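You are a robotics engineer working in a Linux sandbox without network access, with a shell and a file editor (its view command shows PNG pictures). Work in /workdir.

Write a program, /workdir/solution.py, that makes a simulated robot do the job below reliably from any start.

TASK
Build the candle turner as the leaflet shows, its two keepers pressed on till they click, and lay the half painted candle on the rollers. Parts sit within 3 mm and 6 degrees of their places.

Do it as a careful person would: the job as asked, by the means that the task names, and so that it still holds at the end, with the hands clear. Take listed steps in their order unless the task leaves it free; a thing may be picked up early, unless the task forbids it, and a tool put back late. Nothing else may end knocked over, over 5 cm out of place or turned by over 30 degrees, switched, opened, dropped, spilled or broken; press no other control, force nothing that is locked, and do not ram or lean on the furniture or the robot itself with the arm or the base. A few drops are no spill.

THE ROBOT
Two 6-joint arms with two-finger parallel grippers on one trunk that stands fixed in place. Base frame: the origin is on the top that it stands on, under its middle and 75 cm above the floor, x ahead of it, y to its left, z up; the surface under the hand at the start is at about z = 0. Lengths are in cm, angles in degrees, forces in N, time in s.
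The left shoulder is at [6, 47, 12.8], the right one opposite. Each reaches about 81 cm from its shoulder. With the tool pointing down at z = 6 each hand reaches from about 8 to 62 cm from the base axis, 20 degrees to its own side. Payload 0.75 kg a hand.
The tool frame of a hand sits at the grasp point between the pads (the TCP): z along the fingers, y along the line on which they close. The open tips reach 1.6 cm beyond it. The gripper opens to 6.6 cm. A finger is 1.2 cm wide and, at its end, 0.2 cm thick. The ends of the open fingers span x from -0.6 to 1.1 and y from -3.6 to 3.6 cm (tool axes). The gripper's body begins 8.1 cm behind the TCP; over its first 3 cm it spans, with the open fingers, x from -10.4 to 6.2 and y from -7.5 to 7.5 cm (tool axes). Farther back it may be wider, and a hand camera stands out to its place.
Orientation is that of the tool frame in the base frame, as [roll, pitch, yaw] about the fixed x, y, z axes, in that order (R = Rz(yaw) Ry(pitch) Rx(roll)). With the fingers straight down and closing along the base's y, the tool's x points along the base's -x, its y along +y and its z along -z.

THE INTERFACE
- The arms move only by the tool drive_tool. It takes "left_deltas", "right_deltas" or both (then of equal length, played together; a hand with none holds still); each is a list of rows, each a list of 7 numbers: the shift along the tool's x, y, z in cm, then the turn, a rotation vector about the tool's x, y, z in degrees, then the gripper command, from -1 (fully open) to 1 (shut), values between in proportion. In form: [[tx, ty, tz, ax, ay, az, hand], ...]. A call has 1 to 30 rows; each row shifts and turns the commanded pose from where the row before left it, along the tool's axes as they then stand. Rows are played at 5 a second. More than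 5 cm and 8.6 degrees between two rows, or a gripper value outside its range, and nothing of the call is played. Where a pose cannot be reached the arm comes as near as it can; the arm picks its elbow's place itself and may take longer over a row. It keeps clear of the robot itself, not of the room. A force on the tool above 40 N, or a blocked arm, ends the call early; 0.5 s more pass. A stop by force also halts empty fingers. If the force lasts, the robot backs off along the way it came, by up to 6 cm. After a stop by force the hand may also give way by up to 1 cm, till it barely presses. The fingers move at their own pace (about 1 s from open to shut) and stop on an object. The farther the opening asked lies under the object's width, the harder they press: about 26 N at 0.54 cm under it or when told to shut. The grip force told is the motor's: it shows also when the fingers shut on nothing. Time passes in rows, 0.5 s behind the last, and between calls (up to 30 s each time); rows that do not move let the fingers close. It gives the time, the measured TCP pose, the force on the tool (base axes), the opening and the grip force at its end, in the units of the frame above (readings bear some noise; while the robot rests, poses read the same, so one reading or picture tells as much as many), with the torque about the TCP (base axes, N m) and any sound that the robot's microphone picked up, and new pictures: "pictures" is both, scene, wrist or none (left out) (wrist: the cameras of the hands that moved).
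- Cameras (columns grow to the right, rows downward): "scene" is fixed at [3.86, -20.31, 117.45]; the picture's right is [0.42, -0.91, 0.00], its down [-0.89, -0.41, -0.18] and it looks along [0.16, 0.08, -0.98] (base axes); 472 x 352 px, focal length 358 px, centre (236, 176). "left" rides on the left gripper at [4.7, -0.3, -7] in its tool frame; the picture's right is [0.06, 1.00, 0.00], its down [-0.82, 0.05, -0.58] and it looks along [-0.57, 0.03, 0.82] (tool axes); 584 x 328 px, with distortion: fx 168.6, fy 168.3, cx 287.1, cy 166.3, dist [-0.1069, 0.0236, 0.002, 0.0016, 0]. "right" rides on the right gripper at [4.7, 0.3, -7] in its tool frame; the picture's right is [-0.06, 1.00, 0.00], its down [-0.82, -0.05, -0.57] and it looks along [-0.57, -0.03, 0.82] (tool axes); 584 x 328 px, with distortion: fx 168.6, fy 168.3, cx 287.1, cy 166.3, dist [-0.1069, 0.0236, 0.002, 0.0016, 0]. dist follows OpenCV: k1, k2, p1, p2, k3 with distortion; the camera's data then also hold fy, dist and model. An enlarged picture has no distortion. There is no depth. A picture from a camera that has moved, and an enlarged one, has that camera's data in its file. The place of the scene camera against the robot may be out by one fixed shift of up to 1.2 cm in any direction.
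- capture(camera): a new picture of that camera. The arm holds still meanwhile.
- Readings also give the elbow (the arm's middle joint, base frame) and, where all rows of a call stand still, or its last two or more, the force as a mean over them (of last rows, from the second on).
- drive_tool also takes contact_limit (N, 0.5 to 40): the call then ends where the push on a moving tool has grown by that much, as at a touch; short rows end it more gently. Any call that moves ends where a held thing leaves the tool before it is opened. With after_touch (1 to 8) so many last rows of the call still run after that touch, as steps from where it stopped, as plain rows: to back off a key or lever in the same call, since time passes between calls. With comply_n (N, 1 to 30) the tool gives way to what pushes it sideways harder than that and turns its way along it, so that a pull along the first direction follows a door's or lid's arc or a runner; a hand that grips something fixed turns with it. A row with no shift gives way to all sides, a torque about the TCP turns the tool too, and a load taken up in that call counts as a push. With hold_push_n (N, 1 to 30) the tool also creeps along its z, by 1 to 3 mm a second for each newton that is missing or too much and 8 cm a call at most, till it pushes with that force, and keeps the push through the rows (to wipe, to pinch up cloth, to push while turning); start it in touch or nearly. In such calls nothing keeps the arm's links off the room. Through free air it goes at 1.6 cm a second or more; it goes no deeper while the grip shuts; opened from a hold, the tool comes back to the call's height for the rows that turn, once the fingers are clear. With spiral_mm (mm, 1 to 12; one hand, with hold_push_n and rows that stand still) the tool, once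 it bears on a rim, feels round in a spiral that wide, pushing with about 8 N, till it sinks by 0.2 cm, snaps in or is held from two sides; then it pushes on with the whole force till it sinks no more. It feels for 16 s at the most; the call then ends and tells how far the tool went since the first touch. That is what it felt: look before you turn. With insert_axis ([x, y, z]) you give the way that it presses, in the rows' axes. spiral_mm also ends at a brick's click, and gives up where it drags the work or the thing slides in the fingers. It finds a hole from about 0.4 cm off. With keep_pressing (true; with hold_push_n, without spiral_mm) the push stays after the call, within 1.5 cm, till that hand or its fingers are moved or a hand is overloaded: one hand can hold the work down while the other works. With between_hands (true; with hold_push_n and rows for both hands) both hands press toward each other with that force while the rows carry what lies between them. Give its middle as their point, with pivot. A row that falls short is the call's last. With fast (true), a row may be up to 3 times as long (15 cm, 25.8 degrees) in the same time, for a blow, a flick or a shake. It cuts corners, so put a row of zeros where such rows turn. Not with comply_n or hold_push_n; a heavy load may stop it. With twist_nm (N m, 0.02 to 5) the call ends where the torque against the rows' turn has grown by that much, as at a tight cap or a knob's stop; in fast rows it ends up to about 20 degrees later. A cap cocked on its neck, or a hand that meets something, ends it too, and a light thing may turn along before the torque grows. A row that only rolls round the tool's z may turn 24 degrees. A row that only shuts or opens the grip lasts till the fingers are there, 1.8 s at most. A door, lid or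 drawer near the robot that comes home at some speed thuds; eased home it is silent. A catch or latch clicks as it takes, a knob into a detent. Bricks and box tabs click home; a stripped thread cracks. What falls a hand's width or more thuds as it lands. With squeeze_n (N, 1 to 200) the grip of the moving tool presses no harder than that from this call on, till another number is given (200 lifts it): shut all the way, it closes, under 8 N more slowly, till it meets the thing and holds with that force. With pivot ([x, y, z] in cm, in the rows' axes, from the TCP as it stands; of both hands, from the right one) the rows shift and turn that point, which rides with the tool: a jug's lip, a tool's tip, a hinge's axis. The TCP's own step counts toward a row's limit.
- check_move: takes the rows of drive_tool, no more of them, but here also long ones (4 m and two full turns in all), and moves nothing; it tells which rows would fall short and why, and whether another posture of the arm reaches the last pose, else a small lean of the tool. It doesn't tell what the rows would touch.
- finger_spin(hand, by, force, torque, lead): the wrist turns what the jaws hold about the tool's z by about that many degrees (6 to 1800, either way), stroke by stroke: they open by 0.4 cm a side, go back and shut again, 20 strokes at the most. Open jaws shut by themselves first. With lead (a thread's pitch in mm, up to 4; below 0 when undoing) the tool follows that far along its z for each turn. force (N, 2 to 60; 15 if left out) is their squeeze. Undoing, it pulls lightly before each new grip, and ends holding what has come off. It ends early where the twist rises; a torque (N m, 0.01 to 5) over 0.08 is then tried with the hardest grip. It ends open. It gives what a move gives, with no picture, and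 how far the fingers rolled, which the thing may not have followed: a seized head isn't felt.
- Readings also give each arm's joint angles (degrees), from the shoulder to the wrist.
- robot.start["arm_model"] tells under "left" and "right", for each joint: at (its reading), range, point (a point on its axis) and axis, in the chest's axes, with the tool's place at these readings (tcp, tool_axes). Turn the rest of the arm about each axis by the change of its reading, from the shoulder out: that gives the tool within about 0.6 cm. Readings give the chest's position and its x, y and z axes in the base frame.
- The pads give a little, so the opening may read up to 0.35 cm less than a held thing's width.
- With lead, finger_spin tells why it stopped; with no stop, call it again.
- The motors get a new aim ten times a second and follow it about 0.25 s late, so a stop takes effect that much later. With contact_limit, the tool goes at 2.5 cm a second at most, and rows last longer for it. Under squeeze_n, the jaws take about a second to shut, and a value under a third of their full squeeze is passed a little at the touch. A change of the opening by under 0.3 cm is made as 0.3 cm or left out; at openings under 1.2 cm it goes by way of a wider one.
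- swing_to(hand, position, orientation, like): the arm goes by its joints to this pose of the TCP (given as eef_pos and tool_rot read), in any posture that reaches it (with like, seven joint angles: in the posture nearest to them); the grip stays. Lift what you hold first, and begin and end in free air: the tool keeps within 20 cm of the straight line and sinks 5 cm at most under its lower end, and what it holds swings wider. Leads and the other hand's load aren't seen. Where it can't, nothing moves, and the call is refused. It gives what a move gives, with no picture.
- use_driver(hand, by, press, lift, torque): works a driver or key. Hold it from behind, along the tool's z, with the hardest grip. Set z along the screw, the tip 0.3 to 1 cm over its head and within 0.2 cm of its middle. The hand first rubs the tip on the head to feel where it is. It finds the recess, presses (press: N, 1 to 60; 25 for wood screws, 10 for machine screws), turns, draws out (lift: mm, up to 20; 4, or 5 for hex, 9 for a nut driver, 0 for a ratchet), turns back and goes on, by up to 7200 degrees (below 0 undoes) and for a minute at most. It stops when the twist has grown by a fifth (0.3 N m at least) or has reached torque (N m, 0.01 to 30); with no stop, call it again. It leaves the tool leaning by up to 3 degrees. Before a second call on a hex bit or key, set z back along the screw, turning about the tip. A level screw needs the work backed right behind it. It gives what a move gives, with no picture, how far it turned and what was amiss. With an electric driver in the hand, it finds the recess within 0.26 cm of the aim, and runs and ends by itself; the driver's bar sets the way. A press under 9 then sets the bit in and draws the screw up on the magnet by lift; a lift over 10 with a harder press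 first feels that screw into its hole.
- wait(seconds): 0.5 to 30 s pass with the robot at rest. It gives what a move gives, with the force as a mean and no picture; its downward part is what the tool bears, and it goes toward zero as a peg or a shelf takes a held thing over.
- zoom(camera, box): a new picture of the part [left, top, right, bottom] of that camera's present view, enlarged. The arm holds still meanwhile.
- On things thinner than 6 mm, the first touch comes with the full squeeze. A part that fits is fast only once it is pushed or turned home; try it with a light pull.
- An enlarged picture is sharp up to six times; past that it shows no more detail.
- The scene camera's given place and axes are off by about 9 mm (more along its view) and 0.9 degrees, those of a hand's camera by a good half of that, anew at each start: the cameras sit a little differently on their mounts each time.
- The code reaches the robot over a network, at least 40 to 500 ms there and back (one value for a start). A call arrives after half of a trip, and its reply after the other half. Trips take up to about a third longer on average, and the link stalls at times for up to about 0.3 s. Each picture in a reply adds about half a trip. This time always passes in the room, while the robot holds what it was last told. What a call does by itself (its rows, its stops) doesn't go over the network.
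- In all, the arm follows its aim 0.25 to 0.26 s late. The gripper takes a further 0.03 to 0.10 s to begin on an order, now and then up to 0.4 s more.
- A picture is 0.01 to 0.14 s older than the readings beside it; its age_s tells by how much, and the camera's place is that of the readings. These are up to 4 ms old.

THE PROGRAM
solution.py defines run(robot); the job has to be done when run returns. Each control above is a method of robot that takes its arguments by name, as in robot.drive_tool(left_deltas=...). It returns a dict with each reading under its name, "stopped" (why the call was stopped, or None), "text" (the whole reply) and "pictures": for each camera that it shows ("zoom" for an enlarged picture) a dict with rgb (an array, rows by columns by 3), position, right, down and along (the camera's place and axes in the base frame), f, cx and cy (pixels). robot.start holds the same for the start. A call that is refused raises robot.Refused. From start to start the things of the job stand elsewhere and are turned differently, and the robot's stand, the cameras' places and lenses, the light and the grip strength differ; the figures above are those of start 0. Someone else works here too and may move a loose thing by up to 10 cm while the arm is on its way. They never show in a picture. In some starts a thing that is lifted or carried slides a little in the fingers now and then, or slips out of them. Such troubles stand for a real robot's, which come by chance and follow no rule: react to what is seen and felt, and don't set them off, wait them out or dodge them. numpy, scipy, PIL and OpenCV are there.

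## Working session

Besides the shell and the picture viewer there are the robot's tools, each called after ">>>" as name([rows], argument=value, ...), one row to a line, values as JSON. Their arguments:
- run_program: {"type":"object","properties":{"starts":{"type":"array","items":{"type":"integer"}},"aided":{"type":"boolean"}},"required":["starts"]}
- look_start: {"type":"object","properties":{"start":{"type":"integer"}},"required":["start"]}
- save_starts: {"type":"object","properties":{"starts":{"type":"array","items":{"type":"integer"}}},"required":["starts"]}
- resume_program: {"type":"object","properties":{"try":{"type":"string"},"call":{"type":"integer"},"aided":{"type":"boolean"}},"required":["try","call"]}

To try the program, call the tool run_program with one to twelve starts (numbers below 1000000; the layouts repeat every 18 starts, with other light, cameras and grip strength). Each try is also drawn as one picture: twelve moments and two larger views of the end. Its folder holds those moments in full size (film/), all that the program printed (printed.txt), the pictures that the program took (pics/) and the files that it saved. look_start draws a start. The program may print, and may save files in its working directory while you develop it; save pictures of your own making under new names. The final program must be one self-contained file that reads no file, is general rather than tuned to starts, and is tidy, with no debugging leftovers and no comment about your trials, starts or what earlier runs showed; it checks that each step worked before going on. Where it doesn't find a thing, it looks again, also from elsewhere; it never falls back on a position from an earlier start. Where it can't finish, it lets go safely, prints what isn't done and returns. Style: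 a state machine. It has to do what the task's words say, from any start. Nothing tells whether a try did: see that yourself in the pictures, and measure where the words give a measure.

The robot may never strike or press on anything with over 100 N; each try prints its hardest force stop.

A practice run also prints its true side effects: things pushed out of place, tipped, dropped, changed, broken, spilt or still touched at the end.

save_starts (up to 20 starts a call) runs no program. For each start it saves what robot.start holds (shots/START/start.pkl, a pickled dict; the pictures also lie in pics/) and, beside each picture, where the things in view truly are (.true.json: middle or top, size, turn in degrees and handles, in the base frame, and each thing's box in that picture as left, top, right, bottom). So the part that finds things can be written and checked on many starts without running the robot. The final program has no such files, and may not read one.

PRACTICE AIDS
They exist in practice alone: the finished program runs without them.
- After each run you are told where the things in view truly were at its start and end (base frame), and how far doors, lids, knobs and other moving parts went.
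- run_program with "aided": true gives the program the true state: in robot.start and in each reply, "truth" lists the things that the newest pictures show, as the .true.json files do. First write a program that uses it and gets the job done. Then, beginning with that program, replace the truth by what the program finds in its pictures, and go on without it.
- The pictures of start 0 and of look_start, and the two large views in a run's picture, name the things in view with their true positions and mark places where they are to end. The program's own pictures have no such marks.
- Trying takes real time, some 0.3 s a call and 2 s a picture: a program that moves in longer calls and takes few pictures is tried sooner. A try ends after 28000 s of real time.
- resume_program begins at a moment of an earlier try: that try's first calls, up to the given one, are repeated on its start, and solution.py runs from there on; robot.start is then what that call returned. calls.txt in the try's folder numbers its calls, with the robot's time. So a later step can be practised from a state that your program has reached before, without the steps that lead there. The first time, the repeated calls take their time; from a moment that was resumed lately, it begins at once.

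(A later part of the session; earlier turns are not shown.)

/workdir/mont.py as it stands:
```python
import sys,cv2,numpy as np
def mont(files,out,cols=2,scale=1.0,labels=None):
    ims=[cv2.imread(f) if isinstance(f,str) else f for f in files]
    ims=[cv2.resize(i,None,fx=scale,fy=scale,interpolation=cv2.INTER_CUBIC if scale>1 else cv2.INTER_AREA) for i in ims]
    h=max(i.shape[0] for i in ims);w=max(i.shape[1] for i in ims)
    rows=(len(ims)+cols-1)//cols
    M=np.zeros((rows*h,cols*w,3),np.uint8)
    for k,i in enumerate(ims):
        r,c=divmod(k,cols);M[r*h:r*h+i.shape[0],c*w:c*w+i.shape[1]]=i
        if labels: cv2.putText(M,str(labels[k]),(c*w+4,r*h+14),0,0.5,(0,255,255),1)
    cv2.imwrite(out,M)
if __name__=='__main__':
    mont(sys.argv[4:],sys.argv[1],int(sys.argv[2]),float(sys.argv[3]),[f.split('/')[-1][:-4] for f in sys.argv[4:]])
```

View /workdir/tmp/v.png

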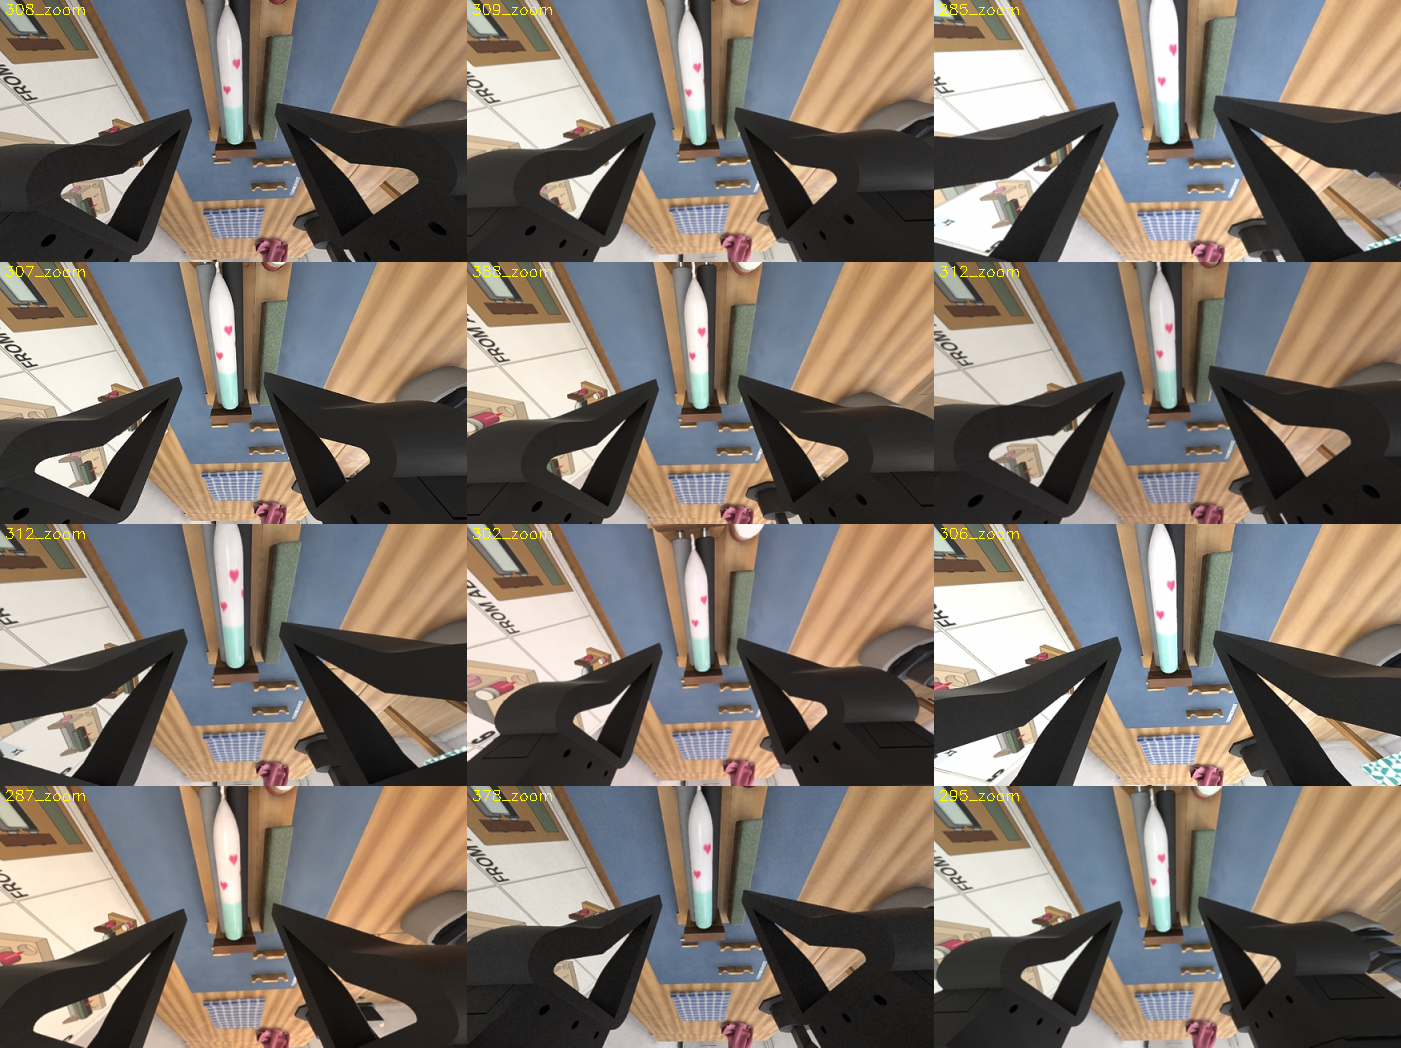

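>>> run_program(starts=[212,213,214,215,216,217])

```text
start 212: the program ran to its end; ended at 367 s after 271 calls; force stops 0; side effects: none; picture: runs/036_start212/film.png
truly, at the start (base frame, cm): end post middle [38.0, 6.0, 4.4], turned -90.0 degrees; end post middle [38.0, -29.0, 4.4], turned -90.0 degrees; plain roller middle [29.1, 12.5, 3.0], turned 180.0 degrees; drive roller middle [23.0, 12.1, 3.0], turned 2.0 degrees; hand rest middle [18.3, -17.2, 2.4], turned -8.0 degrees; half painted candle middle [28.9, -36.1, 2.8], turned 0.0 degrees; lacquer pot middle [19.4, -28.2, 2.7], turned -72.0 degrees; axle keeper middle [40.3, 17.2, 1.7], turned -26.0 degrees; axle keeper middle [34.0, -44.6, 1.7], turned 177.0 degrees; tea towel middle [37.2, 50.0, 0.3], its own corners [[48.6, 66.7, 0.1], [48.1, 66.5, 0.3], [48.2, 65.8, 0.4], [48.2, 65.4, 0.6]], 26% lying open; turner base middle [33.0, -11.5, 2.6], turned -90.0 degrees; turner kit board middle [33.5, -11.5, 1.5], turned -90.0 degrees
truly, at the end (base frame, cm): end post middle [34.4, -3.0, 5.0], turned -90.0 degrees; end post middle [34.4, -20.1, 5.0], turned -90.0 degrees; plain roller middle [35.6, -11.4, 6.6], turned 180.0 degrees; drive roller middle [33.3, -12.3, 6.6], turned 0.0 degrees; hand rest middle [29.0, -9.0, 4.2], turned 90.0 degrees; half painted candle middle [34.4, -11.8, 8.2], turned 0.0 degrees; lacquer pot middle [28.9, -20.4, 3.3], turned -115.0 degrees; axle keeper middle [34.4, -3.0, 8.5], turned -90.0 degrees; axle keeper middle [34.4, -20.1, 8.5], turned 90.0 degrees; tea towel middle [37.2, 50.0, 0.3], its own corners [[48.6, 66.7, 0.1], [48.1, 66.5, 0.3], [48.2, 65.8, 0.4], [48.2, 65.4, 0.6]], 26% lying open

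start 213: the program ran to its end; ended at 449 s after 282 calls; force stops 0; side effects: none; picture: runs/036_start213/film.png
truly, at the start (base frame, cm): end post middle [43.0, 6.0, 4.4], turned -90.0 degrees; end post middle [43.0, -29.0, 4.4], turned -90.0 degrees; plain roller middle [34.1, 12.5, 3.0], turned 180.0 degrees; drive roller middle [28.1, 12.1, 3.0], turned 180.0 degrees; hand rest middle [19.9, -11.9, 2.2], turned -132.0 degrees; half painted candle middle [33.9, -36.1, 2.8], turned 0.0 degrees; lacquer pot middle [10.7, -19.5, 1.8], turned 88.0 degrees; axle keeper middle [42.4, 18.4, 1.7], turned 41.0 degrees; axle keeper middle [51.0, -35.0, 1.7], turned 130.0 degrees; turner base middle [38.0, -11.5, 2.6], turned -90.0 degrees; turner kit board middle [38.5, -11.5, 1.5], turned -90.0 degrees; turner leaflet middle [67.0, -11.5, 13.3], turned -90.0 degrees
truly, at the end (base frame, cm): end post middle [39.6, -2.9, 5.0], turned 90.0 degrees; end post middle [39.5, -19.9, 5.0], turned -90.0 degrees; plain roller middle [40.6, -11.3, 6.6], turned 180.0 degrees; drive roller middle [38.4, -12.3, 6.6], turned 180.0 degrees; hand rest middle [34.1, -8.9, 4.2], turned -90.0 degrees; half painted candle middle [39.5, -11.9, 8.2], turned 0.0 degrees; lacquer pot middle [33.9, -20.2, 3.3], turned 44.0 degrees; axle keeper middle [39.6, -2.9, 8.5], turned -90.0 degrees; axle keeper middle [39.5, -19.9, 8.5], turned 90.0 degrees; tea towel middle [42.2, 50.0, 0.3], its own corners [[53.6, 66.7, 0.1], [53.1, 66.5, 0.3], [53.2, 65.8, 0.4], [53.2, 65.4, 0.6]], 26% lying open

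start 214: the program ran to its end; ended at 448 s after 288 calls; force stops 0; side effects: none; picture: runs/036_start214/film.png
truly, at the start (base frame, cm): end post middle [43.0, 6.0, 4.4], turned -90.0 degrees; end post middle [43.0, -29.0, 4.4], turned -90.0 degrees; plain roller middle [34.1, 12.5, 3.0], turned 180.0 degrees; drive roller middle [28.0, 12.1, 3.0], turned 2.0 degrees; hand rest middle [21.8, -10.1, 2.4], turned 177.0 degrees; half painted candle middle [33.9, -36.1, 2.8], turned 0.0 degrees; lacquer pot middle [24.1, -41.2, 2.7], turned 141.0 degrees; axle keeper middle [40.2, 17.8, 1.7], turned 150.0 degrees; axle keeper middle [41.6, -45.5, 1.7], turned 1.0 degrees; turner base middle [38.0, -11.5, 2.6], turned -90.0 degrees; turner kit board middle [38.5, -11.5, 1.5], turned -90.0 degrees; turner leaflet middle [67.0, -11.5, 13.3], turned -90.0 degrees
truly, at the end (base frame, cm): end post middle [39.5, -3.1, 5.0], turned 90.0 degrees; end post middle [39.4, -20.1, 5.0], turned -90.0 degrees; plain roller middle [40.6, -11.4, 6.6], turned 180.0 degrees; drive roller middle [38.3, -12.4, 6.6], turned 0.0 degrees; hand rest middle [34.0, -9.0, 4.2], turned -90.0 degrees; half painted candle middle [39.4, -11.8, 8.2], turned 0.0 degrees; lacquer pot middle [34.0, -20.4, 3.3], turned 140.0 degrees; axle keeper middle [39.5, -3.1, 8.5], turned 90.0 degrees; axle keeper middle [39.4, -20.1, 8.5], turned -90.0 degrees; tea towel middle [42.2, 50.0, 0.3], its own corners [[53.6, 66.7, 0.1], [53.1, 66.5, 0.3], [53.2, 65.8, 0.4], [53.2, 65.4, 0.6]], 26% lying open

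start 215: the program ran to its end; ended at 480 s after 250 calls; force stops 0; side effects: none; picture: runs/036_start215/film.png
truly, at the start (base frame, cm): end post middle [38.0, 1.0, 4.4], turned -90.0 degrees; end post middle [38.0, -34.0, 4.4], turned -90.0 degrees; plain roller middle [29.0, 7.5, 3.0], turned -180.0 degrees; drive roller middle [23.0, 7.1, 3.0], turned 2.0 degrees; hand rest middle [13.2, -9.5, 2.0], turned -59.0 degrees; half painted candle middle [29.0, -41.1, 2.8], turned 0.0 degrees; lacquer pot middle [17.6, -32.1, 2.7], turned 88.0 degrees; axle keeper middle [36.4, 15.2, 1.7], turned 169.0 degrees; axle keeper middle [47.4, -42.6, 1.7], turned 135.0 degrees; turner base middle [33.0, -16.5, 2.6], turned -90.0 degrees; turner kit board middle [33.5, -16.5, 1.5], turned -90.0 degrees; turner leaflet middle [62.0, -16.5, 13.3], turned -90.0 degrees; lantern kit board middle [52.5, -16.5, 66.2], turned -90.0 degrees
truly, at the end (base frame, cm): end post middle [34.5, -8.0, 5.0], turned 90.0 degrees; end post middle [34.5, -25.0, 5.0], turned -90.0 degrees; plain roller middle [35.6, -16.4, 6.6], turned 180.0 degrees; drive roller middle [33.4, -17.4, 6.6], turned 180.0 degrees; hand rest middle [29.0, -14.0, 4.2], turned 90.0 degrees; half painted candle middle [34.5, -16.8, 8.3], turned 0.0 degrees; lacquer pot middle [28.9, -25.4, 3.3], turned 57.0 degrees; axle keeper middle [34.5, -8.0, 8.5], turned 90.0 degrees; axle keeper middle [34.5, -25.0, 8.5], turned 90.0 degrees; tea towel middle [37.2, 45.0, 0.3], its own corners [[48.6, 61.7, 0.1], [48.1, 61.5, 0.3], [48.2, 60.9, 0.4], [48.2, 60.4, 0.6]], 26% lying open; turner base middle [33.0, -16.5, 2.6], turned -90.0 degrees; turner kit board middle [33.5, -16.5,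 1.5], turned -90.0 degrees

start 216: the program ran to its end; ended at 317 s after 217 calls; force stops 0; side effects: none; picture: runs/036_start216/film.png
truly, at the start (base frame, cm): end post middle [38.0, 1.0, 4.4], turned -90.0 degrees; end post middle [38.0, -34.0, 4.4], turned -90.0 degrees; plain roller middle [29.0, 7.5, 3.0], turned -180.0 degrees; drive roller middle [23.0, 7.1, 3.0], turned 2.0 degrees; hand rest middle [12.1, -28.9, 1.5], turned -79.0 degrees; half painted candle middle [29.0, -41.1, 2.8], turned 0.0 degrees; lacquer pot middle [11.4, -6.9, 1.8], turned -60.0 degrees; axle keeper middle [32.5, 8.0, 1.7], turned -8.0 degrees; axle keeper middle [46.0, -47.0, 1.7], turned -15.0 degrees; tea towel middle [37.2, 45.0, 0.3], its own corners [[48.6, 61.7, 0.1], [48.1, 61.5, 0.3], [48.2, 60.9, 0.4], [48.2, 60.4, 0.6]], 26% lying open; turner base middle [33.0, -16.5, 2.6], turned -90.0 degrees; turner kit board middle [33.5, -16.5, 1.5], turned -90.0 degrees; lantern kit board middle [52.5, -16.5, 66.2], turned -90.0 degrees; turner leaflet middle [62.0, -16.5, 13.3], turned -90.0 degrees
truly, at the end (base frame, cm): end post middle [34.5, -8.0, 5.0], turned -90.0 degrees; end post middle [34.4, -25.0, 5.0], turned -90.0 degrees; plain roller middle [35.6, -16.5, 6.6], turned 180.0 degrees; drive roller middle [33.3, -17.3, 6.6], turned 0.0 degrees; hand rest middle [29.0, -13.9, 4.2], turned -90.0 degrees; half painted candle middle [34.4, -16.9, 8.2], turned 0.0 degrees; lacquer pot middle [29.0, -25.2, 3.3], turned -56.0 degrees; axle keeper middle [34.5, -8.0, 8.5], turned -90.0 degrees; axle keeper middle [34.4, -25.0, 8.5], turned -90.0 degrees; tea towel middle [37.2, 45.0, 0.3], its own corners [[48.6, 61.7, 0.1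], [48.1, 61.5, 0.3], [48.2, 60.9, 0.4], [48.2, 60.4, 0.6]], 26% lying open; turner base middle [33.0, -16.5, 2.6], turned -90.0 degrees; turner kit board middle [33.5, -16.5, 1.5], turned -90.0 degrees

start 217: the program ran to its end; ended at 456 s after 301 calls; force stops 0; side effects: none; picture: runs/036_start217/film.png
truly, at the start (base frame, cm): end post middle [43.0, 6.0, 4.4], turned -90.0 degrees; end post middle [43.0, -29.0, 4.4], turned -90.0 degrees; plain roller middle [34.1, 12.5, 3.0], turned 180.0 degrees; drive roller middle [28.0, 12.1, 3.0], turned 2.0 degrees; hand rest middle [23.7, -17.4, 2.4], turned 14.0 degrees; half painted candle middle [33.9, -36.1, 2.8], turned 0.0 degrees; lacquer pot middle [17.6, -26.6, 1.5], turned -89.0 degrees; axle keeper middle [45.5, 16.5, 1.7], turned 151.0 degrees; axle keeper middle [48.8, -40.7, 1.7], turned 102.0 degrees; turner base middle [38.0, -11.5, 2.6], turned -90.0 degrees; turner kit board middle [38.5, -11.5, 1.5], turned -90.0 degrees; turner leaflet middle [67.0, -11.5, 13.3], turned -90.0 degrees
truly, at the end (base frame, cm): end post middle [39.5, -3.0, 5.0], turned 90.0 degrees; end post middle [39.5, -20.0, 5.0], turned -90.0 degrees; plain roller middle [40.6, -11.5, 6.6], turned 0.0 degrees; drive roller middle [38.4, -12.4, 6.6], turned 0.0 degrees; hand rest middle [33.9, -9.0, 4.2], turned 90.0 degrees; half painted candle middle [39.5, -11.9, 8.2], turned 0.0 degrees; lacquer pot middle [34.0, -20.3, 3.3], turned 29.0 degrees; axle keeper middle [39.5, -3.0, 8.5], turned -90.0 degrees; axle keeper middle [39.5, -20.0, 8.5], turned 90.0 degrees; tea towel middle [42.2, 50.0, 0.3], its own corners [[53.6, 66.7, 0.1], [53.1, 66.5, 0.3], [53.2, 65.8, 0.4], [53.2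, 65.4, 0.6]], 26% lying open
```

```bash
cd /workdir && md5sum solution.py && ls -d runs/036_* && python3 mont.py tmp/v.png 3 0.8 $(for d in runs/036_*; do ls $d/pics/*_zoom.png | sort | tail -1; done); ls runs/036_*/film | head -20; for d in runs/035_* runs/036_*; do echo "$d $(wc -c < $d/printed.txt)"; done
```

```text
4a9f75ffdc6826f5396efa5acda64712  solution.py
runs/036_start212
runs/036_start213
runs/036_start214
runs/036_start215
runs/036_start216
runs/036_start217
runs/036_start212/film:
00_0s.png
01_28s.png
02_50s.png
03_72s.png
04_95s.png
05_112s.png
06_139s.png
07_169s.png
08_213s.png
09_253s.png
10_320s.png
11_367s.png

runs/036_start213/film:
00_0s.png
01_35s.png
02_58s.png
03_76s.png
04_102s.png
runs/035_start200 0
runs/035_start201 0
runs/035_start202 0
runs/035_start203 0
runs/035_start204 0
runs/035_start205 0
runs/035_start206 0
runs/035_start207 0
runs/035_start208 0
runs/035_start209 0
runs/035_start210 0
runs/035_start211 0
runs/036_start212 0
runs/036_start213 0
runs/036_start214 0
runs/036_start215 0
runs/036_start216 0
runs/036_start217 0
```

View /workdir/tmp/v.png

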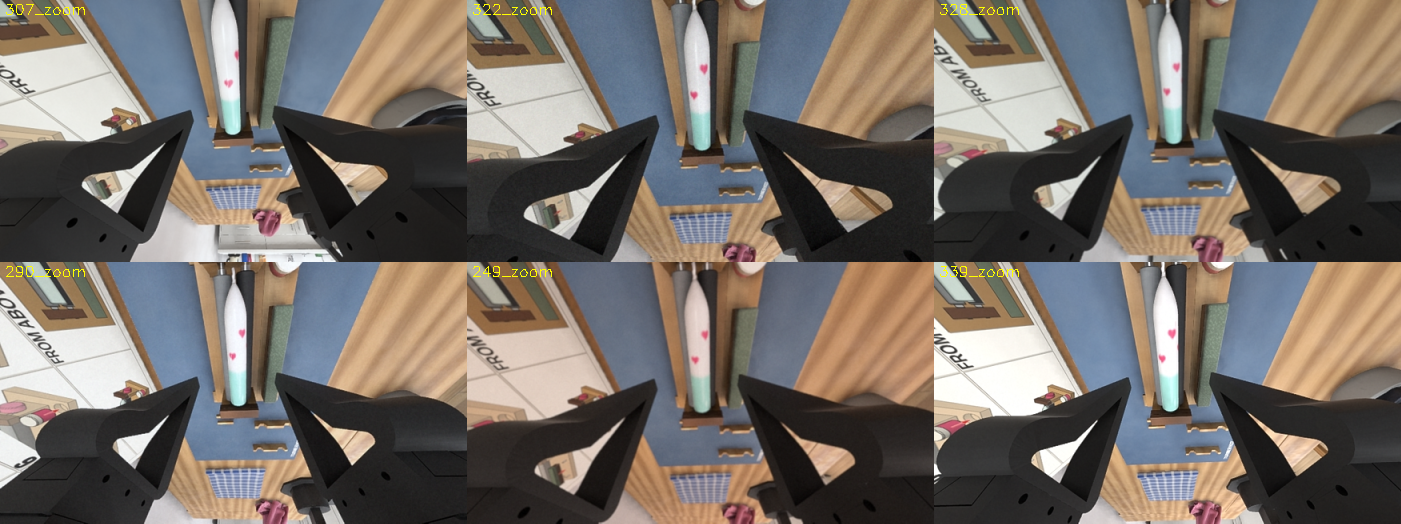

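```bash
cd /workdir && python3 mont.py tmp/v2.png 3 1.0 $(for d in runs/036_*; do ls $d/film/11_*.png; done); ls runs/036_start212
```

```text
calls.txt
film
film.png
pics
printed.txt
solution.py
```

View /workdir/tmp/v2.png

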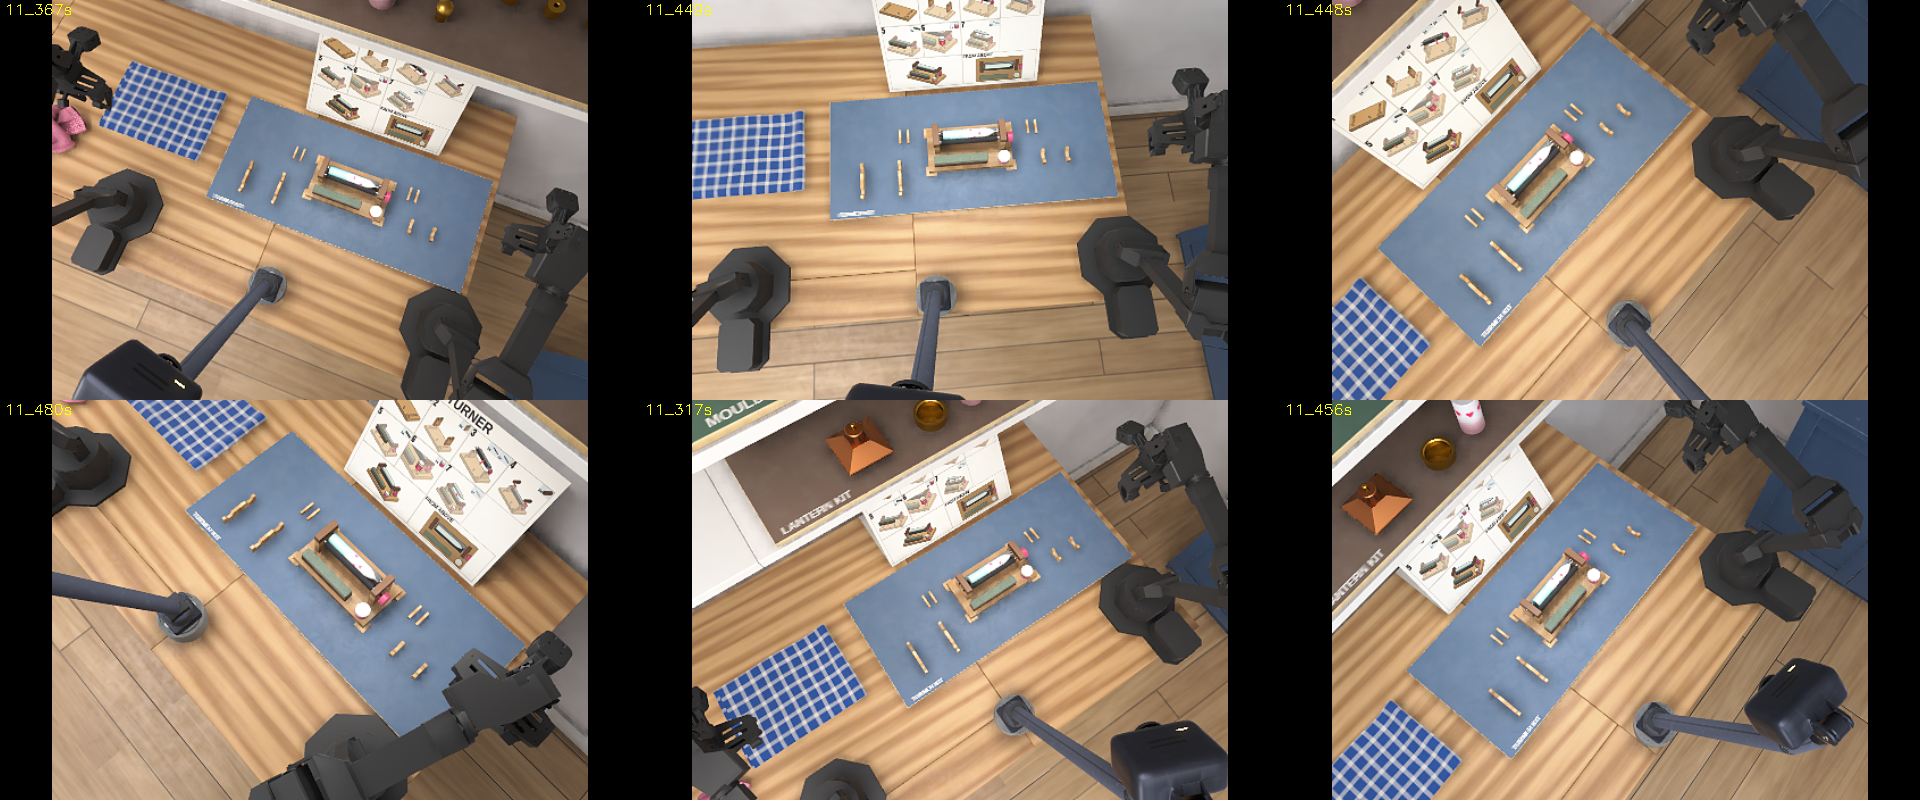

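```bash
cd /workdir && for d in runs/035_* runs/036_*; do md5sum $d/solution.py; done | awk '{print $1}' | sort | uniq -c; md5sum solution.py
```

```text
     18 4a9f75ffdc6826f5396efa5acda64712
4a9f75ffdc6826f5396efa5acda64712  solution.py
```

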